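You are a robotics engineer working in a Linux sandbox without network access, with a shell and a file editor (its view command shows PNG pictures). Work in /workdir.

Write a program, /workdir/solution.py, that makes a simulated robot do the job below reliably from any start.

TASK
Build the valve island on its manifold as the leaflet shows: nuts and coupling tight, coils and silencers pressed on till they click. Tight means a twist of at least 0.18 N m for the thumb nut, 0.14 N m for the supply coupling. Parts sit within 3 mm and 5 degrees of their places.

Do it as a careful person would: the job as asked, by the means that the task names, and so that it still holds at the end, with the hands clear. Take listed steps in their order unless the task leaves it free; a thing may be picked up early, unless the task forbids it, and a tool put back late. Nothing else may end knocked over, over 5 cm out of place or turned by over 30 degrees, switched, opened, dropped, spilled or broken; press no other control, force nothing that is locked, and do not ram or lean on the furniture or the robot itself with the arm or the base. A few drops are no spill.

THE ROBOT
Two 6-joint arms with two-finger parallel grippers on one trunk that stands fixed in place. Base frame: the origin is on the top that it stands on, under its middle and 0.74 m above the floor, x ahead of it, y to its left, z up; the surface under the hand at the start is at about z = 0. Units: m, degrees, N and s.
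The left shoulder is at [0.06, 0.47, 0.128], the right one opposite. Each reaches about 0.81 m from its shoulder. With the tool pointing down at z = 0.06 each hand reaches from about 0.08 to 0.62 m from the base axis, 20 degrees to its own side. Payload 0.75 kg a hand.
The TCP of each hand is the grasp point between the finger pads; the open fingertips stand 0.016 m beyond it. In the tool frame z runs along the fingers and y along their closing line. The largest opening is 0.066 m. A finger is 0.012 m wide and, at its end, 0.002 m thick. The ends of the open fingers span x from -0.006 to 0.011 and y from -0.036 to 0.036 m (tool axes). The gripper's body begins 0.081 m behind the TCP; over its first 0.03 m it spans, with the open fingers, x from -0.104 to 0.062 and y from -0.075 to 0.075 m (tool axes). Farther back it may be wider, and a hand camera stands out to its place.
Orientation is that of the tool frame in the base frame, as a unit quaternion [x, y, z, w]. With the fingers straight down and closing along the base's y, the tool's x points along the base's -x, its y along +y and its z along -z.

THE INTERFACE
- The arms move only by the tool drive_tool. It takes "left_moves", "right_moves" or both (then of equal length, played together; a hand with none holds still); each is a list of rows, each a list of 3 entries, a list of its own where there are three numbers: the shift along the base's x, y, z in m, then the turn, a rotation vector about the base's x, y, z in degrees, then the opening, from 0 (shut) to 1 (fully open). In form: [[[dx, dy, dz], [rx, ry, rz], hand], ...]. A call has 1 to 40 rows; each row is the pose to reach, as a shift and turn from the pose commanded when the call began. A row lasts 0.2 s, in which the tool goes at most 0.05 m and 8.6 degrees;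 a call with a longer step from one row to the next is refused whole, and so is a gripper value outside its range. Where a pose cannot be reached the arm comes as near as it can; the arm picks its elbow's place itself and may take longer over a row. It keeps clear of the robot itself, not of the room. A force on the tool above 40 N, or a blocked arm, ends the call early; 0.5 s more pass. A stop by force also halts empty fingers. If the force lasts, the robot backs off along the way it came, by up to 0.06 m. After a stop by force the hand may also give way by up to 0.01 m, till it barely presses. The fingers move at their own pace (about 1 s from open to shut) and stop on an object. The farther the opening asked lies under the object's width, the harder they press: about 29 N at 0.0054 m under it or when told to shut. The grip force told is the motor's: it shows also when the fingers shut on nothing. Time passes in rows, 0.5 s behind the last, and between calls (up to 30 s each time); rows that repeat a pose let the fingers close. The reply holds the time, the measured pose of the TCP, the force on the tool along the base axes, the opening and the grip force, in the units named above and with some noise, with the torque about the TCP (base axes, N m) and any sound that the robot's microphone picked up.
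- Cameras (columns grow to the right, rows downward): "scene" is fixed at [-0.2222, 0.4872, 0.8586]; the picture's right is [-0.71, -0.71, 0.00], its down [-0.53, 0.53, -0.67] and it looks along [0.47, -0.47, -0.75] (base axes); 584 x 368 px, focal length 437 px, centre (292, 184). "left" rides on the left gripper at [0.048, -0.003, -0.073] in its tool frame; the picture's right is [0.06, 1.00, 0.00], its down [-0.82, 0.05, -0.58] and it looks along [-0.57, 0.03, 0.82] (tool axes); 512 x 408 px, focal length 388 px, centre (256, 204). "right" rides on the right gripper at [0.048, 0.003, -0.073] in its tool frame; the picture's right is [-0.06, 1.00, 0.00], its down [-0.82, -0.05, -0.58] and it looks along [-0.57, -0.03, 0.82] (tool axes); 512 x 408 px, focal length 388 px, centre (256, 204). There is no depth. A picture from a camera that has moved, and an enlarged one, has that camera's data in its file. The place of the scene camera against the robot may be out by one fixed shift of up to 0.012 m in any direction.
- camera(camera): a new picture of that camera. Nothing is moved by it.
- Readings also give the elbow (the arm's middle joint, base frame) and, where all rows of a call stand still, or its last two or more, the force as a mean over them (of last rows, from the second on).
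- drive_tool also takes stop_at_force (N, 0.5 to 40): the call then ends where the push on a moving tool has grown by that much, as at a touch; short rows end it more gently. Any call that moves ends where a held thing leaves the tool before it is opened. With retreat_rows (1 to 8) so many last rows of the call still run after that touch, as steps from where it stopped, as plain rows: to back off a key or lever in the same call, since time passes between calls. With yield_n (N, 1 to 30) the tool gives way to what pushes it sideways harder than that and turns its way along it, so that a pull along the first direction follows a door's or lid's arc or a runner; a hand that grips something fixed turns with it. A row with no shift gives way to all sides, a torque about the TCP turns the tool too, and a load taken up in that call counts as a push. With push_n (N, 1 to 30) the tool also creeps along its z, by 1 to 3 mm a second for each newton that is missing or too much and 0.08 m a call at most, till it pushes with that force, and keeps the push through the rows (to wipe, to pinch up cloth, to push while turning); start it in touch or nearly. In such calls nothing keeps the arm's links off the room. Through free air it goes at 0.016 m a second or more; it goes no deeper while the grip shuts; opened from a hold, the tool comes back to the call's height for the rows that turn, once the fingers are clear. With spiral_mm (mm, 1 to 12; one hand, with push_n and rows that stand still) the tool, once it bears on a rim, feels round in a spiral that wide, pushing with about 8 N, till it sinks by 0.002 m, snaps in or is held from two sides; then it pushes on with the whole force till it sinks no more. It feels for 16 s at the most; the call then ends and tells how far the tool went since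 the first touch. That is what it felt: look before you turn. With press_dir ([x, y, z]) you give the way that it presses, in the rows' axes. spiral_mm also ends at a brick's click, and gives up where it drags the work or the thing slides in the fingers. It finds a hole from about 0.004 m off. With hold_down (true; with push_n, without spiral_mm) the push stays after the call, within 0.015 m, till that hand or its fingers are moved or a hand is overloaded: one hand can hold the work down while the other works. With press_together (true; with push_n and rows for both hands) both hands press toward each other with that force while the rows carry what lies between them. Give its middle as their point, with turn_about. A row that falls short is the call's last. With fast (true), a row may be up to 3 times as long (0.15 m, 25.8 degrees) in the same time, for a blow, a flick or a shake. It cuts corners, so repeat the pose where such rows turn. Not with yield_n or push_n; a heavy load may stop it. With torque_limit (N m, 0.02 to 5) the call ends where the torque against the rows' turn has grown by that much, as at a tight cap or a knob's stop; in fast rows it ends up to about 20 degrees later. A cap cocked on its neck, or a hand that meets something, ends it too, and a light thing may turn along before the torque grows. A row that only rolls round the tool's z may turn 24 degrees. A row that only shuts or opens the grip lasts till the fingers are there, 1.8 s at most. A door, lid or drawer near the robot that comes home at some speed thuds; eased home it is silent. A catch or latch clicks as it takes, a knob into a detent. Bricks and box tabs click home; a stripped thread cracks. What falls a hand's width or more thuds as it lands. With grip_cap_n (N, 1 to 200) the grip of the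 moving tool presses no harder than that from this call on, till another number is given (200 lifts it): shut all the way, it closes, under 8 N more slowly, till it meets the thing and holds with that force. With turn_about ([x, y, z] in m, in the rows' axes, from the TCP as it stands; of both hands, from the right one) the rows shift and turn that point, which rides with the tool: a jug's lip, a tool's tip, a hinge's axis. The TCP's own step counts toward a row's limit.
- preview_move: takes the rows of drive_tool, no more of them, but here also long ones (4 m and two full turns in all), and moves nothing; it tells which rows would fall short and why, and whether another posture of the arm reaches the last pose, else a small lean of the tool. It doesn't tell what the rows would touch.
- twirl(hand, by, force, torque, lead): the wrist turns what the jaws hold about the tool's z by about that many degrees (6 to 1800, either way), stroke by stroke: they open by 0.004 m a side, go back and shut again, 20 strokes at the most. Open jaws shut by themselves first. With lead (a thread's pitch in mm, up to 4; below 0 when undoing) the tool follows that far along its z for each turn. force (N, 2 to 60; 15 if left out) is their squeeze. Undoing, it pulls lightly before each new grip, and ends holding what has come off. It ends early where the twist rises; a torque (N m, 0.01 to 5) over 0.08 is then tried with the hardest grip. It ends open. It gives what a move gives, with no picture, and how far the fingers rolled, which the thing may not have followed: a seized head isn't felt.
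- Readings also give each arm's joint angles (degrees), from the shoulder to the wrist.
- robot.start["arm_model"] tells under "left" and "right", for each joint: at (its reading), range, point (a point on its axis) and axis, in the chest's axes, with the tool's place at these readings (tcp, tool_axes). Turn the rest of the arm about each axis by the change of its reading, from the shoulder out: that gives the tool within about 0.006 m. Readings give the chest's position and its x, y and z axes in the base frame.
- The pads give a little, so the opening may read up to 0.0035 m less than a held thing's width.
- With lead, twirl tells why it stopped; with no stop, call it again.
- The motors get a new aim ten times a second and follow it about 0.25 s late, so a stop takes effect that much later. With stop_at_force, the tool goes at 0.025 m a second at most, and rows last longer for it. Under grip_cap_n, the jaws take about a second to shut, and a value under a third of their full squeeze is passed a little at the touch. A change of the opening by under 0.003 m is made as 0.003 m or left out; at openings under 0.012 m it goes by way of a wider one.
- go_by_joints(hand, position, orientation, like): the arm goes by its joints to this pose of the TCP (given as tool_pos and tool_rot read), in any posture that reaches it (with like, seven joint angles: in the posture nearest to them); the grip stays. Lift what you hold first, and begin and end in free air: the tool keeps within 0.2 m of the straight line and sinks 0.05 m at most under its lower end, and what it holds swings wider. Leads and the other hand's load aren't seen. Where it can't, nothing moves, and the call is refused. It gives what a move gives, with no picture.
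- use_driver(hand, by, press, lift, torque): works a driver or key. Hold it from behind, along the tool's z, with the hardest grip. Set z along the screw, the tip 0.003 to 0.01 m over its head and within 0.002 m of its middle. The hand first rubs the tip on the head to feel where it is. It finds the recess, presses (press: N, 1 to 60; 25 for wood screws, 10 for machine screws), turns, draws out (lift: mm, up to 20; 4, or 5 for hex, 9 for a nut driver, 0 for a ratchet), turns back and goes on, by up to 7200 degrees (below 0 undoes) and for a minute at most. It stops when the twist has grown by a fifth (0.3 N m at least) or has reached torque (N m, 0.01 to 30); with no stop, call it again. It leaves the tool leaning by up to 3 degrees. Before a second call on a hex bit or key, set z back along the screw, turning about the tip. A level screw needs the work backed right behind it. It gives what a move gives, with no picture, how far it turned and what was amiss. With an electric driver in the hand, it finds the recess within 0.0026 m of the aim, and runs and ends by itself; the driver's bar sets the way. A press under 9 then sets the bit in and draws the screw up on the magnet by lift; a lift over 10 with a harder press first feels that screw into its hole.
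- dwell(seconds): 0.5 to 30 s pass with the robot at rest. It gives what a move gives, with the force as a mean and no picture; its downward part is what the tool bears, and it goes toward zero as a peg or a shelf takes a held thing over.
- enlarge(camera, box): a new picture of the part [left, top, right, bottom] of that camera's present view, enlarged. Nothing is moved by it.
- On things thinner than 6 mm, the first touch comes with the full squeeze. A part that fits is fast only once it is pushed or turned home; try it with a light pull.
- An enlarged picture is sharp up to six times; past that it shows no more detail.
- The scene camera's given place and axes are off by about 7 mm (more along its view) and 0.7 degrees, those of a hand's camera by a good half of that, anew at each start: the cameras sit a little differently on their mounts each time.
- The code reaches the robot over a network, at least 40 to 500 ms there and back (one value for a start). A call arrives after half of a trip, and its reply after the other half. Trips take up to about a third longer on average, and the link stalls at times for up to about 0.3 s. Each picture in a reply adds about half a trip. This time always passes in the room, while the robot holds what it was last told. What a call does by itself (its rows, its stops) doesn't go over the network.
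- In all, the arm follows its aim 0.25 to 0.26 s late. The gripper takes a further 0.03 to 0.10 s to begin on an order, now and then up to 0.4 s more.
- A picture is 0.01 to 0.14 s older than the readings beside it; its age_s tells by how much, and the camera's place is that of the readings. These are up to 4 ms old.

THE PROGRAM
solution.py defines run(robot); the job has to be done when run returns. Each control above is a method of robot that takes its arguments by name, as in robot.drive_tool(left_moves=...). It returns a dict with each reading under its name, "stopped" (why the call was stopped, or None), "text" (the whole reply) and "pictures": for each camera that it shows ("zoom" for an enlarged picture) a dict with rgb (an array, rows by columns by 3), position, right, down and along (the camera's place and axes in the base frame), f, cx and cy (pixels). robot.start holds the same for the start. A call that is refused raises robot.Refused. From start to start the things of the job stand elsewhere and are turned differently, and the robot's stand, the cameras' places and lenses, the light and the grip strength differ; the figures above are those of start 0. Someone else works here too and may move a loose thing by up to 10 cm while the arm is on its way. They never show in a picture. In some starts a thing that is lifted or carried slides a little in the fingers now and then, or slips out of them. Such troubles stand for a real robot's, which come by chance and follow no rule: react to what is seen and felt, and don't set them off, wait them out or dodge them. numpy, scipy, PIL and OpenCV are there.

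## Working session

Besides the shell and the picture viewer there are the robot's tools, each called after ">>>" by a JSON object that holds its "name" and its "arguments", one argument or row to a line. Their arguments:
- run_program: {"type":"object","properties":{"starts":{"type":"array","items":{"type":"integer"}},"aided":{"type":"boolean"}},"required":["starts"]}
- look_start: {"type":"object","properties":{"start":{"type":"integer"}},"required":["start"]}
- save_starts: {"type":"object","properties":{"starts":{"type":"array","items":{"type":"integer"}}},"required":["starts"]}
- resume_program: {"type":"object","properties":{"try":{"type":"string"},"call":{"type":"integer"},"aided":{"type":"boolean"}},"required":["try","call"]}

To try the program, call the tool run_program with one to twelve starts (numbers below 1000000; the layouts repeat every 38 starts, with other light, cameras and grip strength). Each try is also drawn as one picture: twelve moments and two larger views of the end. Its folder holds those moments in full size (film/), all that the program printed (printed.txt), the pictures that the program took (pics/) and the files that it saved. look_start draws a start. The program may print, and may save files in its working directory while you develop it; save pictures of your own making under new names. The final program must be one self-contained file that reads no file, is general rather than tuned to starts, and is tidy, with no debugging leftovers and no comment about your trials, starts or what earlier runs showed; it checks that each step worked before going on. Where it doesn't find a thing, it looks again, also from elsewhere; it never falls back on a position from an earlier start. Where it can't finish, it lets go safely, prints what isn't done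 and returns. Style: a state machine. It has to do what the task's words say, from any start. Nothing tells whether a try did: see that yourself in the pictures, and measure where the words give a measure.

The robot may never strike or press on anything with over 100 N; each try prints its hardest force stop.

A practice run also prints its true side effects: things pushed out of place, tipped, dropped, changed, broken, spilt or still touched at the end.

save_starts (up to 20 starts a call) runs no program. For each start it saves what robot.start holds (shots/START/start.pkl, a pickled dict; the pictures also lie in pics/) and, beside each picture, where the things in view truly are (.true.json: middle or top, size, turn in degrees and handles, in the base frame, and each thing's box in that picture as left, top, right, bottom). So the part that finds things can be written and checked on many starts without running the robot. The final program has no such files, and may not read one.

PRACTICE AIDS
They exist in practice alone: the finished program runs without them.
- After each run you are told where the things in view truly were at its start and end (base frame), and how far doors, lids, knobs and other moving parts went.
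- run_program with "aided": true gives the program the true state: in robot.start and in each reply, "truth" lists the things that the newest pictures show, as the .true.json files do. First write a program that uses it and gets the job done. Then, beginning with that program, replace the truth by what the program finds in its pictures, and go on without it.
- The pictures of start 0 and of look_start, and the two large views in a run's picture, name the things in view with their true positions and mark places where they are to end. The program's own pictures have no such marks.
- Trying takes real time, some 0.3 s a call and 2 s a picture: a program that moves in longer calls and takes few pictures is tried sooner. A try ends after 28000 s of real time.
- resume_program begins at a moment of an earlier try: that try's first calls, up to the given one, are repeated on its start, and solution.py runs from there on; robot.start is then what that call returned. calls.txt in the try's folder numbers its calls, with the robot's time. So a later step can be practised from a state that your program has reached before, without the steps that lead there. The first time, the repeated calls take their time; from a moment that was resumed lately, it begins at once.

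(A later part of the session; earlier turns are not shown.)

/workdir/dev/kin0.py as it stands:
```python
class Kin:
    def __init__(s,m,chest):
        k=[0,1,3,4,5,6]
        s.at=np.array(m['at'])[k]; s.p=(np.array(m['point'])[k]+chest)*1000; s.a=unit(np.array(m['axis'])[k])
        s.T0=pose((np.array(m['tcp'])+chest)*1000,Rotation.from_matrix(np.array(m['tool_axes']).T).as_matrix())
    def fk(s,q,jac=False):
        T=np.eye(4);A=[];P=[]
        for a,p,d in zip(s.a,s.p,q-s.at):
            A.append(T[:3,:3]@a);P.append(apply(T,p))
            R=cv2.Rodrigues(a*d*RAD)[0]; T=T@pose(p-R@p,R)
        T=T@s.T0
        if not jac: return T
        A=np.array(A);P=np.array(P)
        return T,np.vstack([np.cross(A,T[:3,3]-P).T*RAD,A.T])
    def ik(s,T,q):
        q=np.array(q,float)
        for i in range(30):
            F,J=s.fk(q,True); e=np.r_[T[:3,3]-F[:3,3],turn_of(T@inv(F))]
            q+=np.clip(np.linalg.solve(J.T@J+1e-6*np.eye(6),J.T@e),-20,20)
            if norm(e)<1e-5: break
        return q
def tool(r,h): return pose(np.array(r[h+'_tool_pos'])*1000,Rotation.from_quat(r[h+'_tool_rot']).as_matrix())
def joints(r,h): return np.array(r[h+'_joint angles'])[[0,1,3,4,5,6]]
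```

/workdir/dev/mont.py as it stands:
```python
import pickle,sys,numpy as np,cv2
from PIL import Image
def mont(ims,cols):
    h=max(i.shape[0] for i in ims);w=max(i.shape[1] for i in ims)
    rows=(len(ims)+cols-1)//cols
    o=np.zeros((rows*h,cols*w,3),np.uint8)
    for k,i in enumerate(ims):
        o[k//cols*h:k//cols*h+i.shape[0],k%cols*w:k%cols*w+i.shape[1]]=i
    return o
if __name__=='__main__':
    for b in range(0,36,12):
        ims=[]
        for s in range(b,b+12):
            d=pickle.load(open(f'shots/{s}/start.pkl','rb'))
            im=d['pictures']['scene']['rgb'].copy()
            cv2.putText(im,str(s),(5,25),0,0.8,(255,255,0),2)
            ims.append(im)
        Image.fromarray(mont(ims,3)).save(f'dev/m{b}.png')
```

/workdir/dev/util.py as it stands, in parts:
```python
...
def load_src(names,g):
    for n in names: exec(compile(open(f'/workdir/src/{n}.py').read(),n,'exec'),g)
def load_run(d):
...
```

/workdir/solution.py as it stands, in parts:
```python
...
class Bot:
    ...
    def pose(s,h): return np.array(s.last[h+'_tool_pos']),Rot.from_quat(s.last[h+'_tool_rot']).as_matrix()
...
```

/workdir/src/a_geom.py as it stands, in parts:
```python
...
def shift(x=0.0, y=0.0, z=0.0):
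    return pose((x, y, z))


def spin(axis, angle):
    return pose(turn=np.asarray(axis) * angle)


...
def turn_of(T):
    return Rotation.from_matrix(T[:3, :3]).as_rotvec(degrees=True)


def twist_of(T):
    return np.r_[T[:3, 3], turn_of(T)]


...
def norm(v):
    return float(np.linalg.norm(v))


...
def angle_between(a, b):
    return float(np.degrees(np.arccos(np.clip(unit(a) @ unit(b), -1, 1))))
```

```bash
cd /workdir; cat > src/d_chain.py <<'E'


# ---------------------------------------------------------------------------------------------
# The arm's chain: waist, shoulder, elbow, forearm roll, wrist pitch, wrist roll.
# ---------------------------------------------------------------------------------------------

JOINTS = [0, 1, 3, 4, 5, 6]


def about(axis, angle):
    """Rotation matrices about a coordinate axis (0, 1, 2) for an array of angles."""
    c, s = np.cos(np.multiply(angle, RAD)), np.sin(np.multiply(angle, RAD))
    R = np.zeros(np.shape(angle) + (3, 3))
    i, j = (axis + 1) % 3, (axis + 2) % 3
    R[..., axis, axis] = 1
    R[..., i, i], R[..., i, j], R[..., j, i], R[..., j, j] = c, -s, s, c
    return R


class Chain:
    """Forward and inverse kinematics for arrays of joint angles, measured from the arm model."""

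    def __init__(self, model, chest):
        at = np.array(model["at"])[JOINTS]
        point = (np.array(model["point"])[JOINTS] + chest) * 1000
        self.range = np.array(model["range"])[JOINTS]
        self.hand = np.sign(model["axis"][0][2])
        self.shoulder = point[1]
        self.upper = norm(point[2] - point[1])
        self.fore = norm(point[4] - point[2])
        self.tool = norm((np.array(model["tcp"]) + chest) * 1000 - point[4])
        self.crank = angle_between(point[2] - point[1], Z) - at[1]

    def links(self, q):
        """The elbow's and the wrist's places, the forearm's axes and the tool's pose."""
        q = np.asarray(q, float)
        waist = about(2, self.hand * q[..., 0])
        elbow = self.shoulder + self.upper * (waist @ about(1, q[..., 1] + self.crank))[..., 2]
        fore = waist @ about(1, q[..., 1] + q[..., 2]) @ about(2, self.hand * q[..., 3])
        wrist = elbow + self.fore * fore[..., 2]
        T = np.zeros(q.shape[:-1] + (4, 4))
        T[..., :3, :3] = fore @ about(1, q[..., 4]) @ about(2, self.hand * q[..., 5])
        T[..., :3, 3] = wrist + self.tool * T[..., :3, 2]
        T[..., 3, 3] = 1
        return elbow, wrist, fore, T

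    def forward(self, q):
        return self.links(q)[3]

    def inverse(self, T):
        """Joint angles with the elbow up and the wrist bent down; out of reach the elbow is NaN."""
        v = T[..., :3, 3] - self.tool * T[..., :3, 2] - self.shoulder
        waist = np.degrees(np.arctan2(v[..., 1], v[..., 0]))
        reach = np.linalg.norm(v, axis=-1)
        cosine = (reach ** 2 - self.upper ** 2 - self.fore ** 2) / (2 * self.upper * self.fore)
        bend = np.arccos(np.clip(cosine, -1, 1))
        lean = np.arccos(v[..., 2] / reach) - np.arctan2(self.fore * np.sin(bend), self.upper + self.fore * np.cos(bend))
        shoulder = np.degrees(lean) - self.crank
        elbow = np.degrees(bend) + self.crank
        R = np.swapaxes(about(2, waist) @ about(1, shoulder + elbow), -1, -2) @ T[..., :3, :3]
        roll = np.degrees(np.arctan2(R[..., 1, 2], R[..., 0, 2]))
        pitch = np.degrees(np.arccos(np.clip(R[..., 2, 2], -1, 1)))
        twist = np.degrees(np.arctan2(R[..., 2, 1], -R[..., 2, 0]))
        elbow = np.where(cosine > 1, np.nan, elbow)
        return np.stack([self.hand * waist, shoulder, elbow, self.hand * roll, pitch, self.hand * twist], -1)

    def jacobian(self, q):
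        """The tool's shift and turn (base axes) for a degree of each joint."""
        T = self.forward(np.vstack([q, q + 0.01 * np.eye(6)]))
        turns = Rotation.from_matrix(T[1:, :3, :3] @ T[0, :3, :3].T).as_rotvec(degrees=True)
        return np.c_[T[1:, :3, 3] - T[0, :3, 3], turns].T / 0.01
E
cat > dev/shim.py <<'E'


import pickle, time, traceback
class LogRobot:
    def __init__(s,robot):
        s._r=robot; s.Refused=robot.Refused; s.start=robot.start; s._log=[]; s._rec('start',{},robot.start,0); s._notes=open('notes.txt','w')
    def _rec(s,name,kw,r,dt):
        e={k:v for k,v in r.items() if k!='pictures'}
        e['pictures']={c:{k:v for k,v in p.items() if k!='rgb'} for c,p in r.get('pictures',{}).items()}
        s._log.append(dict(name=name,kw=kw,r=e,dt=dt,extra=[]))
    def __getattr__(s,name):
        f=getattr(s._r,name)
        def call(**kw):
            t=time.time(); r=f(**kw); s._rec(name,kw,r,time.time()-t); return r
        return call
    def _save(s):
        pickle.dump(s._log,open('log.pkl','wb')); s._notes.flush()
LOG=[None]
def note(*a):
    np.set_printoptions(precision=2,suppress=True,linewidth=220)
    print(len(LOG[0]._log)-1,*[('%.2f'%x if isinstance(x,float) else x) for x in a],file=LOG[0]._notes)
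def keep(tag,**d): LOG[0]._log[-1]['extra'].append((tag,d))
_run=run
def run(robot):
    LOG[0]=r=LogRobot(robot)
    try: _run(r)
    except Exception:
        print(traceback.format_exc()[-1200:])
    finally: r._save()
E
cat > build.sh <<'E'
#!/bin/bash
# usage: build.sh [experiment file]  -> development build
cd /workdir
cat $(ls src/*.py) $1 dev/shim.py > solution.py
python3 -c "import ast;ast.parse(open('solution.py').read())"
E
chmod +x build.sh
cat > dev/e4.py <<'E'

DOWN=pose(turn=(0,180,0))
def rd(r,h): return pose(np.array(r[h+'_tool_pos'])*1000,Rotation.from_quat(r[h+'_tool_rot']).as_matrix())
def run(robot):
    st=robot.start; rng=np.random.default_rng(1)
    K={h:Chain(st['arm_model'][h],np.array(st['chest position'])) for h in('left','right')}
    C={h:rd(st,h) for h in K}
    def go(h,q,hold=0,rate=1.0):
        q0=K[h].inverse(C[h]); 
        n=1
        while True:
            Ts=K[h].forward(q0+np.linspace(0,1,n+1)[:,None]*(q-q0))
            if all(norm(a[:3,3]-b[:3,3])<45*rate and norm(turn_of(b@inv(a)))<8*rate for a,b in zip(Ts,Ts[1:])): break
            n+=1
        rows=[[((T[:3,3]-C[h][:3,3])/1000).tolist(),turn_of(T@inv(C[h])).tolist(),1.0] for T in Ts[1:]]
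        r=robot.drive_tool(**{h+'_moves':rows+[rows[-1]]*hold}); C[h]=Ts[-1]; keep('cmd',h=h,C=C[h])
        if r['stopped']: print(r['stopped'])
    for h,sg in(('left',1),('right',-1)):
        o='right' if h=='left' else 'left'
        go(o,K[o].inverse(shift(300,-470*sg,250)@DOWN))
        for x,y,z,yaw in((300,100,150,0),(300,-30,130,0),(300,-30,130,-90),(300,30,130,-150),(250,250,120,0),(250,500,120,0),(330,350,120,90),(330,450,300,0)):
            q0=K[h].inverse(shift(x,y*sg,z)@spin(Z,yaw*sg)@DOWN)
            go(h,q0,1)
            for k in range(9):
                go(h,q0+rng.choice([-1,1],6)*rng.uniform(0.3,1,6)*[1,3,3,2.5,2,2],hold=int(rng.choice([0,0,3])))
            robot.dwell(seconds=3)
        go(h,K[h].inverse(shift(300,470*sg,250)@DOWN))
E
./build.sh dev/e4.py; cd dev; python3 - <<'E'
from util import *
load_src(['a_geom','d_chain'],globals()); exec(open('kin0.py').read())
for n in (0,5):
  st=pickle.load(open(f'/workdir/shots/{n}/start.pkl','rb'))
  for h in('left','right'):
    K=Chain(st['arm_model'][h],np.array(st['chest position']));K0=Kin(st['arm_model'][h],np.array(st['chest position']))
    q=np.array([30,20,50,20,70,-40.])
    print(K.shoulder,K.upper,K.fore,K.tool,K.crank,twist_of(inv(K.forward(q))@K0.fk(q)),K.inverse(K.forward(q))-q,twist_of(tool(st,h)))
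for n in range(0,40,4):
  st=pickle.load(open(f'/workdir/shots/{n}/start.pkl','rb'));print(st['chest position'],np.array(st['chest axes'])[0],st['left_tool_pos'],st['right_tool_pos'],st['left_tool_rot'],st['right_tool_rot'])
E
```

```text
[ 60.  470.  128.1] 305.9026479126979 300.00498329194465 199.8139384527516 11.226972184981225 [-0.09 -0.05  0.03  0.   -0.04 -0.05] [-0.  0. -0.  0.  0. -0.] [ 325.4   141.7   248.2    -0.   -179.54   -0.72]
[  60.  -470.   128.1] 305.9304169251564 299.93642659737077 199.71326946399927 11.218709666834243 [-0.14 -0.    0.01  0.   -0.06  0.04] [ 0. -0.  0.  0.  0.  0.] [ 328.8  -132.    248.     -0.   -179.65    0.9 ]
[ 60.1 470.1 128.2] 305.9118500483431 299.9774158165911 199.8108355420196 11.234313911809775 [-0.16 -0.05 -0.03  0.   -0.05 -0.04] [-0. -0.  0.  0.  0. -0.] [ 315.1   315.    269.4    -0.18 -179.54   -0.54]
[  60.1 -469.9  128.2] 305.861308438972 299.9634977793131 199.71364500203785 11.22010129447747 [-0.16 -0.11 -0.04  0.   -0.05  0.05] [-0.  0. -0.  0.  0.  0.] [ 395.8  -469.8   204.1    -0.18 -179.31    0.18]
[0.0, 0.0, 0.1281] [ 1. -0.  0.] [0.3254, 0.1417, 0.2482] [0.3288, -0.132, 0.248] [0.0, 1.0, 0.004, -0.004] [0.0, 1.0, -0.005, -0.003]
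[0.0001, -0.0002, 0.1279] [ 1. -0.  0.] [0.3005, 0.4699, 0.3231] [0.2947, -0.4357, 0.3263] [0.002, 1.0, 0.001, -0.004] [0.0, 1.0, 0.0, -0.003]
[-0.0, 0.0, 0.128] [ 1. -0.  0.] [0.3116, 0.1687, 0.2484] [0.3477, -0.0703, 0.2469] [0.001, 1.0, 0.004, -0.004] [0.0, 1.0, -0.005, -0.003]
[-0.0001, -0.0002, 0.128] [ 1. -0.  0.] [0.3416, 0.0947, 0.2474] [0.305, -0.1814, 0.2795] [0.001, 1.0, 0.005, -0.004] [-0.001, 1.0, -0.004, -0.003]
[-0.0002, -0.0001, 0.1281] [1. 0. 0.] [0.2711, 0.1033, 0.2813] [0.314, -0.1639, 0.2484] [0.001, 1.0, 0.005, -0.003] [-0.001, 1.0, -0.003, -0.003]
[-0.0001, -0.0001, 0.128] [1. 0. 0.] [0.3019, 0.1863, 0.2867] [0.2793, -0.0789, 0.2736] [0.0, 1.0, 0.005, -0.004] [0.001, 1.0, -0.004, -0.002]
[0.0, 0.0, 0.1281] [ 1. -0.  0.] [0.2878, 0.0355, 0.2466] [0.2999, -0.1896, 0.3062] [0.001, 1.0, 0.007, -0.003] [0.0, 1.0, -0.004, -0.003]
[-0.0, -0.0001, 0.1282] [ 1. -0.  0.] [0.3083, 0.1751, 0.2487] [0.3255, -0.1403, 0.2471] [0.001, 1.0, 0.004, -0.003] [-0.001, 1.0, -0.005, -0.004]
[0.0001, 0.0001, 0.1279] [1. 0. 0.] [0.3419, 0.242, 0.2483] [0.2766, -0.0879, 0.2882] [0.0, 1.0, 0.004, -0.004] [0.0, 1.0, -0.004, -0.001]
[0.0001, 0.0001, 0.1281] [ 1. -0.  0.] [0.2879, 0.0366, 0.2469] [0.3497, -0.3328, 0.2498] [0.002, 1.0, 0.006, -0.004] [-0.001, 1.0, -0.003, -0.004]
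```

>>> {"name": "run_program", "arguments": {
  "starts": [3,5]
}}

```text
start 3: the program ran to its end; ended at 257 s after 180 calls; force stops 0; side effects: none; picture: runs/009_start3/film.png
truly, at the start (base frame, m): silver air valve middle [0.376, 0.054, 0.03], turned -141.0 degrees; red air valve middle [0.135, 0.065, 0.03], turned -128.0 degrees; silver air valve middle [0.112, -0.224, 0.03], turned -153.0 degrees; blanking block middle [0.292, 0.146, 0.015], turned -41.0 degrees; clamp bar middle [0.166, 0.288, 0.005], turned 4.0 degrees; thumb nut middle [0.38, -0.052, 0.008], turned -11.0 degrees; thumb nut middle [0.258, 0.393, 0.008], turned -85.0 degrees; solenoid coil middle [0.25, -0.33, 0.014], turned -81.0 degrees; solenoid coil middle [0.469, -0.356, 0.014], turned 137.0 degrees; exhaust silencer middle [0.389, -0.356, 0.009], turned 91.0 degrees; exhaust silencer middle [0.354, -0.125, 0.009], turned -81.0 degrees; supply coupling middle [0.187, -0.363, 0.012], turned 14.0 degrees; leaflet middle [0.535, 0.003, 0.133], turned -88.0 degrees
truly, at the end (base frame, m): silver air valve middle [0.376, 0.054, 0.03], turned -141.0 degrees; red air valve middle [0.135, 0.065, 0.03], turned -128.0 degrees; silver air valve middle [0.112, -0.224, 0.03], turned -153.0 degrees; blanking block middle [0.292, 0.146, 0.015], turned -41.0 degrees; clamp bar middle [0.166, 0.288, 0.005], turned 4.0 degrees; thumb nut middle [0.38, -0.052, 0.008], turned -11.0 degrees; thumb nut middle [0.258, 0.393, 0.008], turned -85.0 degrees; solenoid coil middle [0.421, -0.506, 0.014], turned 80.0 degrees; solenoid coil middle [0.25, -0.33, 0.014], turned -81.0 degrees; solenoid coil middle [0.469, -0.356, 0.014], turned 137.0 degrees; exhaust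 silencer middle [0.389, -0.356, 0.009], turned 91.0 degrees; exhaust silencer middle [0.354, -0.125, 0.009], turned -81.0 degrees; supply coupling middle [0.187, -0.363, 0.012], turned 14.0 degrees

start 5: the program ran to its end; ended at 286 s after 180 calls; force stops 0; side effects: none; picture: runs/009_start5/film.png
truly, at the start (base frame, m): silver air valve middle [0.182, 0.159, 0.03], turned -51.0 degrees; red air valve middle [0.417, 0.223, 0.03], turned -176.0 degrees; silver air valve middle [0.161, 0.265, 0.03], turned -83.0 degrees; blanking block middle [0.2, 0.466, 0.015], turned 180.0 degrees; clamp bar middle [0.328, 0.371, 0.005], turned -37.0 degrees; thumb nut middle [0.456, 0.365, 0.008], turned -70.0 degrees; thumb nut middle [0.261, 0.258, 0.008], turned -14.0 degrees; solenoid coil middle [0.405, 0.061, 0.014], turned -180.0 degrees; solenoid coil middle [0.174, -0.16, 0.014], turned -19.0 degrees; solenoid coil middle [0.294, -0.2, 0.014], turned -6.0 degrees; exhaust silencer middle [0.149, -0.332, 0.009], turned -28.0 degrees; exhaust silencer middle [0.122, -0.168, 0.009], turned 87.0 degrees; supply coupling middle [0.403, -0.034, 0.012], turned 141.0 degrees
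truly, at the end (base frame, m): silver air valve middle [0.182, 0.159, 0.03], turned -51.0 degrees; red air valve middle [0.417, 0.223, 0.03], turned -176.0 degrees; silver air valve middle [0.161, 0.265, 0.03], turned -83.0 degrees; blanking block middle [0.2, 0.466, 0.015], turned 180.0 degrees; clamp bar middle [0.328, 0.371, 0.005], turned -37.0 degrees; thumb nut middle [0.456, 0.365, 0.008], turned -70.0 degrees; thumb nut middle [0.261, 0.258, 0.008], turned -14.0 degrees; solenoid coil middle [0.405, 0.061, 0.014], turned -180.0 degrees; solenoid coil middle [0.174, -0.16, 0.014], turned -19.0 degrees; solenoid coil middle [0.294, -0.2, 0.014], turned -6.0 degrees; exhaust silencer middle [0.122, -0.168, 0.009], turned 87.0 degrees; supply coupling middle [0.403, -0.034, 0.012], turned 141.0 degrees
```

```bash
cd /workdir/dev; cat > t10.py <<'E'
from util import *
load_src(['a_geom','d_chain'],globals()); exec(open('kin0.py').read())
from scipy.optimize import least_squares
for run in('009_start3','009_start5'):
  L=load_run('/workdir/runs/'+run);s=L[0]['r']
  for h in('left','right'):
    K=Chain(s['arm_model'][h],np.array(s['chest position']));C0=tool(s,h)
    rows=[];C=C0;qp=K.inverse(C0)
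    for e in L[1:]:
        q=K.inverse(tool(e['r'],h))
        if e['extra'] and e['extra'][0][1]['h']==h:
            C=e['extra'][0][1]['C'];m=e['kw'][h+'_moves']
            rows.append((C,q,q-qp,len(m)>1 and m[-1]==m[-2],e['r']['stopped']))
        qp=q
    Cs=np.array([r[0] for r in rows]);Q=np.array([r[1] for r in rows]);dQ=np.array([r[2] for r in rows]);hold=np.array([r[3] for r in rows])
    mv=np.abs(dQ)>0.5
    G=np.array([K.jacobian(q)[2] for q in Q])/RAD/1000
    def lag(p):
        A=Cs.copy();A[:,:3,3]+=p[:3];A[:,:3,:3]=A[:,:3,:3]@pose(turn=p[3:6])[:3,:3]
        return K.inverse(A)-Q
    def res(p): return np.r_[np.nan_to_num((lag(p)-np.sign(dQ)*p[6:12]-G*p[12:18])[mv]),p[12:]*0.01]
    r=least_squares(res,np.zeros(18),loss='soft_l1',f_scale=0.1);p=r.x
    E=(lag(p)-np.sign(dQ)*p[6:12]-G*p[12:18]);E[~mv]=np.nan
    print(run,h,'off',p[:6],'d',p[6:12],'g',p[12:],'sd',np.nanstd(E,0), 'hold',np.nanmean((E*np.sign(dQ))[hold],0))
    if run=='009_start3' and h=='left':
        l=lag(p)
        for i in range(1,42):print(Q[i].round(0),dQ[i].round(1),l[i],int(hold[i]))
E
python3 t10.py
```

```text
009_start3 left off [-1.67  1.28 10.91  1.15 -0.83 -0.03] d [0.15 1.02 0.44 0.17 0.3  0.23] g [0.   2.68 1.04 3.5  2.93 0.  ] sd [0.19 0.34 0.4  0.14 0.3  0.23] hold [ 0.    0.   -0.02 -0.08 -0.05  0.01]
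[56. 18. 85.  2. 79. 56.] [-0.8 -0.   2.3  1.9 -1.6 -0.8] [-0.23 -0.95 -0.62  0.24  0.38 -0.27] 0
[56. 18. 85.  1. 81. 58.] [-0.   0.1  0.  -0.8  2.   1.9] [-0.06 -1.03 -0.59 -0.24  0.77  0.12] 0
[57. 15. 80.  2. 80. 56.] [ 1.  -2.8 -5.1  0.7 -1.4 -1.8] [ 0.39 -2.41 -0.56  0.06 -0.34  0.02] 1
[56. 15. 84. -2. 81. 56.] [-1.2  0.   4.5 -3.8  1.4 -0.5] [ 0.19 -2.15  0.15 -0.49  0.36  0.06] 0
[58. 15. 82. -2. 80. 58.] [ 1.7 -0.1 -2.5 -0.3 -1.4  2.5] [ 0.17 -1.54 -1.04 -0.17 -0.23  0.26] 1
[58. 15. 81.  1. 81. 56.] [ 0.1  0.  -1.2  3.1  1.6 -2.5] [-0.04 -0.74 -0.96  0.11  0.2  -0.34] 1
[58. 16. 85.  2. 79. 56.] [ 0.1  1.1  4.3  0.8 -2.2  0.6] [-0.47  0.21 -0.2   0.23 -0.17 -0.05] 0
[57. 17. 85.  2. 82. 58.] [-1.1  1.2  0.4 -0.   3.2  1.5] [-0.26 -0.02 -0.03 -0.27 -0.11  0.12] 1
[56. 17. 82.  2. 82. 59.] [-0.6  0.3 -3.1  0.2 -0.3  1.1] [-0.15  0.19 -1.18  0.06 -0.4   0.17] 0
[64. 44. 40. -0. 95. 64.] [  8.1  26.2 -41.7  -2.1  13.7   5.6] [ 0.09 -0.02 -1.06 -0.2   0.1   0.09] 1
[64. 46. 41. -2. 95. 64.] [-0.2  2.5  0.2 -1.5 -0.  -0.6] [-0.26 -0.41  0.37 -0.15 -0.66 -0.24] 0
[65. 45. 41. -2. 95. 66.] [ 0.7 -1.6  0.5 -0.1 -0.8  2.2] [ 0.13 -3.25  0.13 -0.18 -0.75  0.02] 0
[65. 45. 38.  0. 96. 66.] [ 0.5  0.1 -2.8  2.1  1.6  0.2] [ 0.08 -2.36 -0.75  0.08  0.36 -0.  ] 0
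[64. 46. 41. -1. 94. 63.] [-1.4  1.7  2.4 -2.  -1.9 -3. ] [-0.12 -0.7   0.74 -0.51 -0.75 -0.35] 0
[64. 46. 38.  1. 94. 63.] [-0.1 -0.9 -3.1  2.4  0.1 -0.5] [ 0.11 -3.25 -0.11  0.2  -0.25 -0.22] 0
[65. 47. 38.  1. 96. 65.] [ 0.9  1.1 -0.2  0.5  1.4  2.6] [ 0.38 -0.34 -0.11 -0.05  0.24  0.45] 0
[64. 44. 38.  1. 97. 64.] [-1.1 -2.5  0.4 -0.3  1.3 -1.9] [ 0.21 -2.8  -1.01 -0.36  0.56 -0.13] 1
[65. 44. 40.  1. 97. 63.] [ 1.3  0.1  2.5 -0.2  0.3 -0.4] [ 0.26 -1.81  0.37 -0.02 -0.    0.26] 1
[65. 44. 42.  1. 97. 66.] [-0.1 -0.2  1.4 -0.1 -0.1  2.6] [ 0.13 -2.04  0.06 -0.07  0.42  0.49] 0
[ 64.  45.  38.   1.  98. -26.] [ -1.    1.3  -4.4   0.6   0.4 -91.2] [-0.02 -0.08 -1.29 -0.06  0.42 -0.3 ] 1
[ 64.  45.  38.   3. 100. -27.] [ 0.3  0.1  0.   1.3  2.  -1.2] [ 0.21 -1.98 -0.63  0.24  0.53  0.03] 0
[ 64.  47.  34.   3.  97. -27.] [ 0.   1.6 -3.4  0.  -3.1 -0.2] [-0.06 -0.05 -1.18 -0.2  -0.18 -0.35] 1
[ 63.  47.  38.   3.  97. -27.] [-1.2  0.   4.  -0.   0.4  0.1] [ 0.02 -0.93  0.23 -0.03 -0.32  0.18] 0
[ 63.  46.  38.  -0.  98. -24.] [ 0.  -1.3 -0.2 -3.3  0.6  2.3] [ 0.09 -3.16  0.6   0.05 -0.5   0.29] 1
[ 65.  45.  38.  -1.  99. -25.] [ 1.5 -0.3 -0.5 -0.1  1.8 -0.3] [-0.   -2.67  0.54  0.14 -0.54 -0.2 ] 0
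[ 65.  46.  36.   3.  98. -26.] [-0.1  0.1 -1.4  3.8 -1.3 -1.5] [-0.2  -2.16  1.09  0.14 -0.85 -0.3 ] 1
[ 63.  46.  34.  -1. 100. -27.] [-1.4 -0.1 -1.9 -3.8  1.5 -1. ] [ 0.08 -1.59 -1.88 -0.44  0.75 -0.16] 0
[ 64.  46.  39.   2.  97. -27.] [ 0.9  0.1  4.2  2.8 -2.2  0.2] [ 0.46 -1.38 -0.06  0.39 -0.24  0.26] 0
[ 64.  46.  38.   3.  99. -25.] [ 0.2 -0.  -0.1  1.   1.3  1.9] [ 0.47 -1.3  -0.22  0.16  0.14  0.61] 0
[ 61.  33.  63.   1.  88. -89.] [ -3.  -12.4  24.1  -2.6 -10.4 -63.3] [-0.04 -2.63 -0.11  0.08 -0.21 -0.27] 1
[ 60.  31.  61.   0.  87. -90.] [-0.8 -2.4 -1.5 -0.5 -1.1 -1. ] [ 0.14 -2.72 -0.59 -0.18 -0.63  0.  ] 0
[ 60.  31.  64.   2.  89. -88.] [-0.  -0.   3.4  1.7  2.1  1.6] [ 0.23 -1.37 -0.17  0.24  0.52  0.4 ] 0
[ 61.  32.  65.  -1.  89. -88.] [ 0.3  1.4  0.1 -2.8 -0.  -0.2] [ 0.13  0.19 -0.71 -0.14  0.14 -0.09] 0
[ 62.  33.  65.   1.  87. -87.] [ 1.   0.7  0.   2.3 -2.1  1.1] [ 0.23 -0.1  -0.51  0.22  0.06  0.19] 0
[ 61.  33.  64.  -1.  87. -88.] [-0.2  0.  -0.1 -2.2 -0.2 -0.5] [ 0.01 -1.18 -0.29 -0.07 -0.37 -0.08] 1
[ 61.  31.  64.   2.  87. -87.] [-0.8 -1.9 -0.8  2.6 -0.   0.2] [-0.21 -3.   -0.22  0.43 -0.2  -0.01] 0
[ 61.  32.  62.   2.  89. -90.] [-0.1  1.1 -1.9  0.3  1.9 -2.9] [-0.13 -0.4  -0.25 -0.23  0.04 -0.47] 0
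[ 61.  32.  61.  -0.  88. -90.] [ 0.   0.1 -0.4 -2.2 -0.9 -0. ] [-0.2  -2.46 -0.12 -0.03 -0.71  0.01] 0
[ 62.  32.  60.  -1.  88. -90.] [ 1.1 -0.  -1.7 -1.1  0.   0. ] [ 0.24 -2.5  -0.19 -0.24 -0.49 -0.12] 1
[ 49.  -9. 121.   0.  69.  49.] [-12.4 -41.2  61.4   1.2 -19.2 139.6] [-0.21 -1.64  0.12  0.09 -0.37  0.02] 1
[ 49. -11. 123.  -1.  67.  48.] [-0.7 -1.8  1.9 -0.7 -1.7 -0.9] [-0.19 -1.8   0.18 -0.26 -0.33 -0.16] 1
009_start3 right off [-0.18 -0.2   6.22 -0.8  -0.62 -0.13] d [0.19 0.94 0.41 0.2  0.28 0.18] g [0.   2.85 1.38 0.58 3.88 0.  ] sd [0.2  0.33 0.39 0.14 0.31 0.2 ] hold [ 0.03 -0.03 -0.2  -0.05 -0.07 -0.03]
009_start5 left off [-0.33  0.4   4.72  0.52 -0.72 -0.07] d [0.15 0.96 0.53 0.15 0.2  0.18] g [-0.    2.91  0.72 15.52 11.17  0.  ] sd [0.18 0.37 0.39 0.13 0.25 0.21] hold [ 0.02 -0.08 -0.04 -0.04  0.02  0.02]
009_start5 right off [ 0.1  -0.15  5.62  0.04 -1.05 -0.12] d [0.13 0.85 0.48 0.12 0.2  0.2 ] g [ 0.    2.57  1.05 11.68 -4.84  0.  ] sd [0.14 0.33 0.46 0.16 0.28 0.21] hold [-0.04 -0.04 -0.17 -0.09 -0.02  0.02]
```

```bash
cd /workdir/dev; cat >> t10.py <<'E'
        Jx=np.array([K.jacobian(q) for q in Q])
        Z0=l-np.sign(dQ)*[0.2,1.2,.6,.2,.35,.2]
        print('waist mm',(Z0[:,0]*np.linalg.norm(Jx[:,:2,0],axis=1))[mv[:,0]].round(1))
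        print('dq',dQ[mv[:,0],0].round(1))
        print('yaw',(Z0[:,0]-Z0[:,5])[mv[:,0]&mv[:,5]].round(2))
        print('dq5',dQ[mv[:,0]&mv[:,5],5].round(1))
        print(L[5]['r']['text'],L[6]['r']['text'][:200])
E
python3 t10.py | sed -n '43,80p'
```

```text
waist mm [-1.9 -0.2  1.5  2.9 -0.3 -0.4  0.4 -1.1 -0.7  0.8  1.7  4.   0.6  1.7  2.1 -1.9  2.7  2.5  1.4  3.   0.2 -0.   0.3 -0.1  0.1 -0.4 -1.   0.7  0.3 -0.3  1.1  0.8  0.8  0.4 -0.3 -0.8  0.2  0.7  0.3
  0.6 -0.7  0.2 -1.2 -0.7 -1.6 -0.1 -1.5 -2.2 -1.6]
dq [  2.8  -0.8   1.   -1.2   1.7  -1.1  -0.6   8.1   0.7  -1.4   0.9  -1.1   1.3  -1.   -1.2   1.5  -1.4   0.9  -3.   -0.8   1.   -0.8   1.1 -12.4  -0.7   1.   -1.1   1.   -1.5   1.5  -1.4 -59.2  -0.6
   0.9  -0.8   0.8  34.5  -0.6   1.4  -1.2 -20.5  -1.1   1.8  -1.4   0.9  -1.3   1.7  -1.1  -3.7]
yaw [-0.27  0.04 -0.03  0.13 -0.09  0.02  0.08 -0.01  0.11  0.23 -0.08  0.35  0.28  0.24  0.23  0.13  0.04  0.17 -0.03  0.26 -0.1   0.24  0.31  0.15 -0.19 -0.22 -0.19 -0.17 -0.06  0.05  0.26  0.13  0.23
  0.    0.25  0.05  0.04]
dq5 [   2.8   -0.8   -1.8   -0.5    2.5    1.5    1.1    5.6    2.2   -3.     2.6   -1.9  -91.2   -1.   -63.3   -1.     1.1  139.6   -0.9   -2.3    1.7    0.8  -61.    -1.9    2.     1.6  124.4    1.9
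    3.6   -2.  -110.1    0.9   -1.7    2.2   -2.6    2.1   -2.7]
clock: 6.9
left_tool_pos: [0.2985, 0.0851, 0.178]
left_tool_rot: [0.008, 0.999, -0.048, 0.012]
left_force: [1.7, -0.6, -1.7]
left_mean force: [0.69, -0.58, -2.25]
left_torque: [0.18, 0.05, -0.02]
left_gripper_width: 0.0661
left_gripper_force: 0.0
left_joint angles: [57.4, 15.0, 0.0, 79.9, 1.9, 79.7, 56.1]
left_elbow: [0.133, 0.3561, 0.4021]
right_tool_pos: [0.302, -0.4697, 0.2515]
right_tool_rot: [-0.002, 1.0, 0.004, -0.005]
right_force: [3.8, 0.1, 1.7]
right_mean force: [4.01, 0.33, 1.44]
right_torque: [-0.01, -0.13, -0.03]
right_gripper_width: 0.0661
right_gripper_force: 0.0
right_joint angles: [-0.4, -21.6, 0.0, 107.4, 0.5, 94.8, -0.6]
right_elbow: [0.0051, -0.47, 0.4288]
left joints allow a turn about the tool's z of: [230.0, -120.0]
chest position: [-0.0, 0.0001, 0.1281]
chest axes: [[1.0, 0.0, 0.0], [0.0, 1.0, 0.0], [0.0, 0.0, 1.0]] clock: 7.9
left_tool_pos: [0.3042, 0.1168, 0.1537]
left_tool_rot: [0.007, 1.0, 0.013, 0.011]
left_force: [3.1, -5.0, -0.4]
left_torque: [-0.16, -0.03, 0.05]
left_gripper_width: 0.0661
left_gripper_for
009_start3 right off [-0.18 -0.2   6.22 -0.8  -0.62 -0.13] d [0.19 0.94 0.41 0.2  0.28 0.18] g [0.   2.85 1.38 0.58 3.88 0.  ] sd [0.2  0.33 0.39 0.14 0.31 0.2 ] hold [ 0.03 -0.03 -0.2  -0.05 -0.07 -0.03]
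009_start5 left off [-0.33  0.4   4.72  0.52 -0.72 -0.07] d [0.15 0.96 0.53 0.15 0.2  0.18] g [-0.    2.91  0.72 15.52 11.17  0.  ] sd [0.18 0.37 0.39 0.13 0.25 0.21] hold [ 0.02 -0.08 -0.04 -0.04  0.02  0.02]
```

```bash
cd /workdir; cat > dev/e5.py <<'E'

DOWN=pose(turn=(0,180,0))
def rd(r,h): return pose(np.array(r[h+'_tool_pos'])*1000,Rotation.from_quat(r[h+'_tool_rot']).as_matrix())
def run(robot):
    st=robot.start; rng=np.random.default_rng(1)
    K={h:Chain(st['arm_model'][h],np.array(st['chest position'])) for h in('left','right')}
    C={h:pose(rd(st,h)[:3,3],(0,180,0)) for h in K}
    def go(h,q,hold=0,n=1,tag=''):
        q0=K[h].inverse(C[h]); 
        while True:
            Ts=K[h].forward(q0+np.linspace(0,1,n+1)[:,None]*(q-q0))
            if all(norm(a[:3,3]-b[:3,3])<45 and norm(turn_of(b@inv(a)))<8 for a,b in zip(Ts,Ts[1:])): break
            n+=1
        rows=[[((T[:3,3]-C[h][:3,3])/1000).tolist(),turn_of(T@inv(C[h])).tolist(),1.0] for T in Ts[1:]]
        r=robot.drive_tool(**{h+'_moves':rows+[rows[-1]]*hold}); C[h]=Ts[-1]; keep('cmd',h=h,C=C[h],tag_=tag)
        note(tag,q-q0,q-K[h].inverse(rd(r,h)),r['clock'])
    h='left';o='right'
    go(o,K[o].inverse(shift(300,-470,250)@DOWN))
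    q=K[h].inverse(shift(300,50,150)@DOWN); go(h,q)
    for j in range(6):
        for n,st_ in ((1,1.0),(4,1.0),(1,3.0)):
            for sg in(1,1,1,-1,-1,-1):
                q=q+sg*st_*np.eye(6)[j]*(1.5 if j==1 else 1); go(h,q,n=n,tag=f'j{j} n{n}')
E
./build.sh dev/e5.py
```

```text
(no output)
```

>>> {"name": "run_program", "arguments": {
  "starts": [3],
  "aided": true
}}

```text
start 3: the program ran to its end; ended at 110 s after 110 calls; force stops 0; side effects: none; picture: runs/010_start3/film.png
truly, at the start (base frame, m): silver air valve middle [0.376, 0.054, 0.03], turned -141.0 degrees; red air valve middle [0.135, 0.065, 0.03], turned -128.0 degrees; silver air valve middle [0.112, -0.224, 0.03], turned -153.0 degrees; blanking block middle [0.292, 0.146, 0.015], turned -41.0 degrees; clamp bar middle [0.166, 0.288, 0.005], turned 4.0 degrees; thumb nut middle [0.38, -0.052, 0.008], turned -11.0 degrees; thumb nut middle [0.258, 0.393, 0.008], turned -85.0 degrees; solenoid coil middle [0.25, -0.33, 0.014], turned -81.0 degrees; solenoid coil middle [0.469, -0.356, 0.014], turned 137.0 degrees; exhaust silencer middle [0.389, -0.356, 0.009], turned 91.0 degrees; exhaust silencer middle [0.354, -0.125, 0.009], turned -81.0 degrees; supply coupling middle [0.187, -0.363, 0.012], turned 14.0 degrees; leaflet middle [0.535, 0.003, 0.133], turned -88.0 degrees
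truly, at the end (base frame, m): silver air valve middle [0.376, 0.054, 0.03], turned -141.0 degrees; red air valve middle [0.135, 0.065, 0.03], turned -128.0 degrees; silver air valve middle [0.112, -0.224, 0.03], turned -153.0 degrees; clamp bar middle [0.166, 0.288, 0.005], turned 4.0 degrees; thumb nut middle [0.38, -0.052, 0.008], turned -11.0 degrees; thumb nut middle [0.258, 0.393, 0.008], turned -85.0 degrees; solenoid coil middle [0.421, -0.506, 0.014], turned 80.0 degrees; solenoid coil middle [0.25, -0.33, 0.014], turned -81.0 degrees; solenoid coil middle [0.469, -0.356, 0.014], turned 137.0 degrees; exhaust silencer middle [0.389, -0.356, 0.009], turned 91.0 degrees; exhaust silencer middle [0.354, -0.125, 0.009], turned -81.0 degrees; supply coupling middle [0.187, -0.363, 0.012], turned 14.0 degrees; leaflet middle [0.535, 0.003, 0.133], turned -88.0 degrees
```

```bash
cd /workdir; cat runs/010_start3/notes.txt | awk '{$1="";print}' | sed 's/\[[^]]*\]//' | head -75
```

```text
  [-0.09 -1.26 1.33 -0.35 -0.87 -0.01] 2.20
  [ 0.12 -1.36 -0.12 -0.08 -0.69 0.35] 3.30
 j0 n1  [ 0.09 -0.79 -1.13 -0.01 0.07 0.12] 4.10
 j0 n1  [ 0.09 -0.83 -0.7 -0.03 -0.31 0.16] 4.90
 j0 n1  [-0.01 -0.84 -0.53 0.05 -0.42 0.08] 5.70
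 j0 n1  [-0.2 -0.75 -0.66 -0.09 -0.34 0.1 ] 6.50
 j0 n1  [-0.25 -0.85 -0.52 -0.07 -0.38 0.14] 7.20
 j0 n1  [-0.33 -0.8 -0.5 -0.06 -0.45 0.14] 8.00
 j0 n4  [ 0.14 -0.71 -0.54 -0.03 -0.33 0.06] 9.50
 j0 n4  [ 0.09 -0.73 -0.42 -0.04 -0.44 0.16] 10.90
 j0 n4  [ 0.12 -0.6 -0.23 -0.11 -0.66 0.11] 12.20
 j0 n4  [-0.24 -0.63 -0.07 -0.1 -0.79 0.18] 13.60
 j0 n4  [-0.27 -0.7 0.12 0.06 -0.69 0.1 ] 15.00
 j0 n4  [-0.27 -0.57 -0.06 0.01 -0.55 0.19] 16.40
 j0 n1  [ 0.08 -0.58 0.01 -0.02 -0.61 0.06] 17.20
 j0 n1  [-0.05 -0.53 -0.02 -0.05 -0.64 0.03] 17.90
 j0 n1  [-0.03 -0.41 -0.15 0.13 -0.52 0.02] 18.70
 j0 n1  [-0.16 -0.5 -0.05 0.05 -0.57 0.03] 19.60
 j0 n1  [-0.31 -0.57 0.03 0.24 -0.63 -0.01] 20.40
 j0 n1  [-0.31 -0.6 0.01 0.17 -0.63 0.02] 21.20
 j1 n1  [-0.1 0.87 0.05 0.17 -0.64 0.12] 22.00
 j1 n1  [-0.06 1.15 -0.06 0.09 -0.56 0.16] 22.70
 j1 n1  [-0.11 1.36 -0.46 0.17 -0.4 0.1 ] 23.50
 j1 n1  [-0.1 -0.24 -0.39 0.19 -0.62 0.11] 24.30
 j1 n1  [-0.07 -1.4 -0.49 0.12 -0.51 0.15] 25.10
 j1 n1  [-0.09 -1.7 -0.06 0.24 -0.74 0.12] 25.90
 j1 n4  [-0.11 -0.22 0.1 0.18 -0.78 0.1 ] 27.20
 j1 n4  [-0.12 0.91 0.06 0.26 -0.72 0.09] 28.60
 j1 n4  [-0.17 1.03 -0.48 0.24 -0.4 0.15] 30.00
 j1 n4  [-0.13 -0.52 -0.45 0.2 -0.54 0.08] 31.40
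 j1 n4  [-0.04 -1.7 -0.17 0.07 -0.67 0.06] 32.80
 j1 n4  [-0.04 -1.58 -0.28 0.09 -0.6 0.18] 34.10
 j1 n1  [-0.08 1.19 -0.28 0.17 -0.4 0.02] 35.10
 j1 n1  [ 0.03 1.58 -0.52 0.17 -0.42 0.12] 35.90
 j1 n1  [ 0.06 1.86 -0.65 0.5 -0.38 -0.14] 36.70
 j1 n1  [ 0.12 -1.11 -1.16 0.22 0.02 -0.04] 37.50
 j1 n1  [ 0.13 -1.31 -0.79 0.08 -0.22 0. ] 38.20
 j1 n1  [ 0.06 -1.71 -0.05 -0.01 -0.76 0.06] 39.00
 j2 n1  [ 0.04 -1.53 0.75 0.04 -0.83 0.04] 39.80
 j2 n1  [ 0.03 -1.51 0.44 0.02 -0.88 0.03] 40.60
 j2 n1  [-0.05 -1.39 0.64 0.2 -0.76 0.04] 41.40
 j2 n1  [-0.03 -1.41 -0.13 0.14 -0.88 0.07] 42.20
 j2 n1  [-0.01 -1.38 -0.19 0.14 -0.9 0.09] 43.00
 j2 n1  [ 0.03 -1.4 -0.15 -0.01 -0.96 0.03] 43.70
 j2 n4  [-0.01 -1.28 0.46 0.09 -0.64 0.1 ] 45.10
 j2 n4  [-0.03 -1.32 0.33 0.15 -0.74 -0.04] 46.50
 j2 n4  [-0.03 -1.26 -0.03 0.17 -0.63 0.07] 48.00
 j2 n4  [-0.04 -1.15 -0.69 0.1 -0.72 0.07] 49.40
 j2 n4  [-0.02 -1.13 -0.49 0.08 -0.76 -0.02] 50.70
 j2 n4  [-0.01 -1.03 -0.58 0.13 -0.69 0.09] 52.10
 j2 n1  [-0.05 -1.02 0.34 0.14 -0.73 0.05] 52.90
 j2 n1  [-0.04 -1.02 0.41 0.11 -0.73 0.18] 53.70
 j2 n1  [-0.08 -1.04 -0.06 0.19 -0.63 0.12] 54.40
 j2 n1  [-0.07 -0.99 -0.45 0.15 -0.92 0.03] 55.20
 j2 n1  [-0.06 -0.88 -0.44 0.13 -0.76 0.04] 56.00
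 j2 n1  [-0.01 -0.85 -0.57 0.02 -0.69 0.1 ] 56.80
 j3 n1  [ 0.02 -0.83 -0.41 0.13 -0.71 0.09] 57.60
 j3 n1  [-0.03 -0.87 -0.06 0.35 -0.81 0.09] 58.40
 j3 n1  [-0.04 -0.91 0.11 0.32 -0.99 0.04] 59.10
 j3 n1  [-0.05 -0.74 -0.17 -0.28 -0.66 0.01] 59.90
 j3 n1  [-0.02 -0.85 0.03 -0.3 -0.85 0.08] 60.70
 j3 n1  [ 0.01 -0.77 -0.05 -0.33 -0.69 0.15] 61.70
 j3 n4  [-0.08 -0.73 -0.08 0.31 -0.77 -0.03] 63.10
 j3 n4  [-0.07 -0.7 -0.06 0.43 -0.66 0.05] 64.40
 j3 n4  [-0.07 -0.77 0.14 0.36 -1. 0. ] 65.80
 j3 n4  [-0.07 -0.7 -0.05 -0.08 -0.69 -0.03] 67.20
 j3 n4  [-0.03 -0.7 0.11 -0.31 -0.82 0.06] 68.60
 j3 n4  [-0.04 -0.65 0.19 -0.28 -0.88 0.1 ] 70.00
 j3 n1  [-0.03 -0.59 0.02 0.45 -0.76 0.04] 70.80
 j3 n1  [-0.09 -0.69 0.24 0.47 -0.97 -0.16] 71.50
 j3 n1  [-0.08 -0.65 0.22 0.42 -1. -0.17] 72.30
 j3 n1  [-0.04 -0.53 0. -0.16 -0.73 -0.05] 73.20
 j3 n1  [-0.04 -0.59 0.15 0.03 -0.85 -0.17] 74.00
 j3 n1  [-0.05 -0.61 0.17 -0.34 -0.81 -0.03] 74.80
 j4 n1  [-0.14 -0.51 0.05 0.04 -0.23 -0.02] 75.50
```

```bash
cd /workdir; cat > dev/e6.py <<'E'

DOWN=pose(turn=(0,180,0))
def rd(r,h): return pose(np.array(r[h+'_tool_pos'])*1000,Rotation.from_quat(r[h+'_tool_rot']).as_matrix())
def run(robot):
    st=robot.start
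    h='left';P=rd(st,h)[:3,3]
    def mv(d,n=1,tag='',hold=0,w=(0,0,0),**kw):
        rows=[[(np.array(d)*(i+1)/n/1000).tolist(),(np.array(w)*(i+1)/n).tolist(),1.0] for i in range(n)]
        r=robot.drive_tool(left_moves=rows+[rows[-1]]*hold,**kw)
        note(tag,twist_of(rd(r,h)@inv(DOWN))-[300,150,150,0,0,0],r['clock'],r['stopped'] or '')
    robot.drive_tool(right_moves=[[[0,-0.03*i,0],[0,0,0],1] for i in range(1,9)])
    mv(np.array([300,150,150])-P,6)
    for k in range(8): mv([0,0,0],tag='zero')
    for k in range(8):
        r=robot.dwell(seconds=0.7);note('dwell',twist_of(rd(r,h)@inv(DOWN))-[300,150,150,0,0,0],r['clock'])
    for k in range(5): mv([0,0,0],n=8,tag='zero8')
    for n,hold in((1,0),(6,0),(3,4)):
      for k in range(6):
        mv([20,-20,30],2,tag='up');mv([-20,20,-30],n,tag=f'down{n}',hold=hold)
E
./build.sh dev/e6.py
```

```text
(no output)
```

>>> {"name": "run_program", "arguments": {
  "starts": [3],
  "aided": true
}}

```text
start 3: the program ran to its end; ended at 76 s after 59 calls; force stops 0; side effects: none; picture: runs/011_start3/film.png
truly, at the start (base frame, m): silver air valve middle [0.376, 0.054, 0.03], turned -141.0 degrees; red air valve middle [0.135, 0.065, 0.03], turned -128.0 degrees; silver air valve middle [0.112, -0.224, 0.03], turned -153.0 degrees; blanking block middle [0.292, 0.146, 0.015], turned -41.0 degrees; clamp bar middle [0.166, 0.288, 0.005], turned 4.0 degrees; thumb nut middle [0.38, -0.052, 0.008], turned -11.0 degrees; thumb nut middle [0.258, 0.393, 0.008], turned -85.0 degrees; solenoid coil middle [0.25, -0.33, 0.014], turned -81.0 degrees; solenoid coil middle [0.469, -0.356, 0.014], turned 137.0 degrees; exhaust silencer middle [0.389, -0.356, 0.009], turned 91.0 degrees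; exhaust silencer middle [0.354, -0.125, 0.009], turned -81.0 degrees; supply coupling middle [0.187, -0.363, 0.012], turned 14.0 degrees; leaflet middle [0.535, 0.003, 0.133], turned -88.0 degrees
truly, at the end (base frame, m): silver air valve middle [0.376, 0.054, 0.03], turned -141.0 degrees; red air valve middle [0.135, 0.065, 0.03], turned -128.0 degrees; silver air valve middle [0.112, -0.224, 0.03], turned -153.0 degrees; blanking block middle [0.292, 0.146, 0.015], turned -41.0 degrees; clamp bar middle [0.166, 0.288, 0.005], turned 4.0 degrees; thumb nut middle [0.38, -0.052, 0.008], turned -11.0 degrees; solenoid coil middle [0.421, -0.506, 0.014], turned 80.0 degrees; solenoid coil middle [0.25, -0.33, 0.014], turned -81.0 degrees; solenoid coil middle [0.469, -0.356, 0.014], turned 137.0 degrees; exhaust silencer middle [0.389, -0.356, 0.009], turned 91.0 degrees; exhaust silencer middle [0.354, -0.125, 0.009], turned -81.0 degrees; supply coupling middle [0.187, -0.363, 0.012], turned 14.0 degrees; leaflet middle [0.535, 0.003, 0.133], turned -88.0 degrees
```

```bash
cd /workdir; grep -v up runs/011_start3/notes.txt; grep up runs/011_start3/notes.txt | head -8
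```

```text
2  [-1.7  -0.3  -4.3   1.26  1.03 -0.11] 3.90 
3 zero [-2.5   0.3  -4.7   1.26  1.03 -0.11] 4.70 
4 zero [-2.5   0.4  -4.7   1.15  1.03 -0.11] 5.50 
5 zero [-2.6   0.5  -4.7   1.15  1.03 -0.11] 6.30 
6 zero [-2.6   0.5  -4.6   1.15  1.03 -0.11] 7.10 
7 zero [-2.6   0.6  -4.6   1.15  1.03 -0.11] 7.80 
8 zero [-2.6   0.7  -4.5   1.15  1.03 -0.11] 8.60 
9 zero [-2.6   0.8  -4.4   1.15  1.03 -0.11] 9.40 
10 zero [-2.7   0.8  -4.4   1.15  1.03 -0.11] 10.20 
11 dwell [-2.4   1.   -4.2   1.15  1.03 -0.11] 11.50
12 dwell [-2.4   1.1  -4.1   1.15  0.92 -0.11] 12.70
13 dwell [-2.4   1.1  -4.    1.15  0.92 -0.11] 14.00
14 dwell [-2.4   1.2  -3.8   1.15  0.92 -0.11] 15.30
15 dwell [-2.4   1.2  -3.7   1.15  0.92 -0.11] 16.60
16 dwell [-2.6   1.6  -3.4   1.03  0.92  0.  ] 17.80
17 dwell [-2.6   1.6  -3.3   1.03  0.92  0.  ] 19.10
18 dwell [-2.6   1.6  -3.1   1.03  0.92  0.  ] 20.40
19 zero8 [-2.5   1.5  -2.9   0.92  0.8   0.  ] 22.60 
20 zero8 [-2.5   1.5  -2.7   0.92  0.8   0.  ] 24.70 
21 zero8 [-2.4   1.5  -2.4   0.92  0.8   0.  ] 27.10 
22 zero8 [-2.3  1.5 -2.   0.8  0.8  0. ] 29.30 
23 zero8 [-2.3   1.5  -1.8   0.8   0.69  0.  ] 31.40 
25 down1 [ 1.2  -0.1  -3.5   1.26  1.03 -0.23] 33.20 
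27 down1 [ 1.3   0.7  -3.2   1.15  1.15 -0.23] 35.00 
29 down1 [ 3.    2.3  -3.5   1.26  1.15 -0.23] 36.80 
31 down1 [ 0.9   3.2  -1.6   1.26  1.15 -0.23] 38.60 
33 down1 [ 1.1   0.9  -1.9   1.26  1.03 -0.23] 40.40 
35 down1 [-0.7  -1.3  -2.6   1.26  1.15 -0.23] 42.10 
37 down6 [ 0.2   1.7  -3.3   1.15  1.15 -0.23] 44.90 
39 down6 [ 1.2   1.8  -4.5   1.26  1.15 -0.23] 47.60 
41 down6 [-0.3   2.2  -4.2   1.15  1.15 -0.23] 50.40 
43 down6 [-0.6   1.2  -3.9   1.26  1.03 -0.23] 53.10 
45 down6 [ 0.3   2.3  -3.4   1.15  1.15 -0.23] 55.90 
47 down6 [ 0.6   0.9  -4.7   1.26  1.15 -0.23] 58.70 
49 down3 [-0.2   1.9  -4.4   1.15  1.15 -0.23] 61.60 
51 down3 [ 0.1   0.8  -4.5   1.15  1.15 -0.23] 64.60 
53 down3 [ 0.2   0.7  -4.    1.26  1.15 -0.23] 67.50 
55 down3 [ 0.5   2.3  -3.7   1.26  1.15 -0.23] 70.50 
57 down3 [-0.2   2.2  -3.5   1.26  1.15 -0.23] 73.50 
59 down3 [-0.6   1.9  -3.5   1.15  1.15 -0.23] 76.40 
24 up [ 15.4  -17.4   34.2   -0.23   0.    -0.11] 32.40 
26 up [ 17.   -17.    35.6   -0.23   0.    -0.11] 34.20 
28 up [ 17.9  -17.4   35.2   -0.23   0.    -0.11] 36.00 
30 up [ 16.8  -15.9   35.7   -0.23   0.    -0.11] 37.80 
32 up [ 15.8  -16.3   36.2   -0.23   0.    -0.23] 39.60 
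34 up [ 16.8  -18.2   35.4   -0.23   0.    -0.11] 41.30 
36 up [ 15.9  -17.4   35.8   -0.23   0.    -0.11] 43.10 
38 up [ 18.   -16.7   34.7   -0.23   0.    -0.11] 45.90 
```

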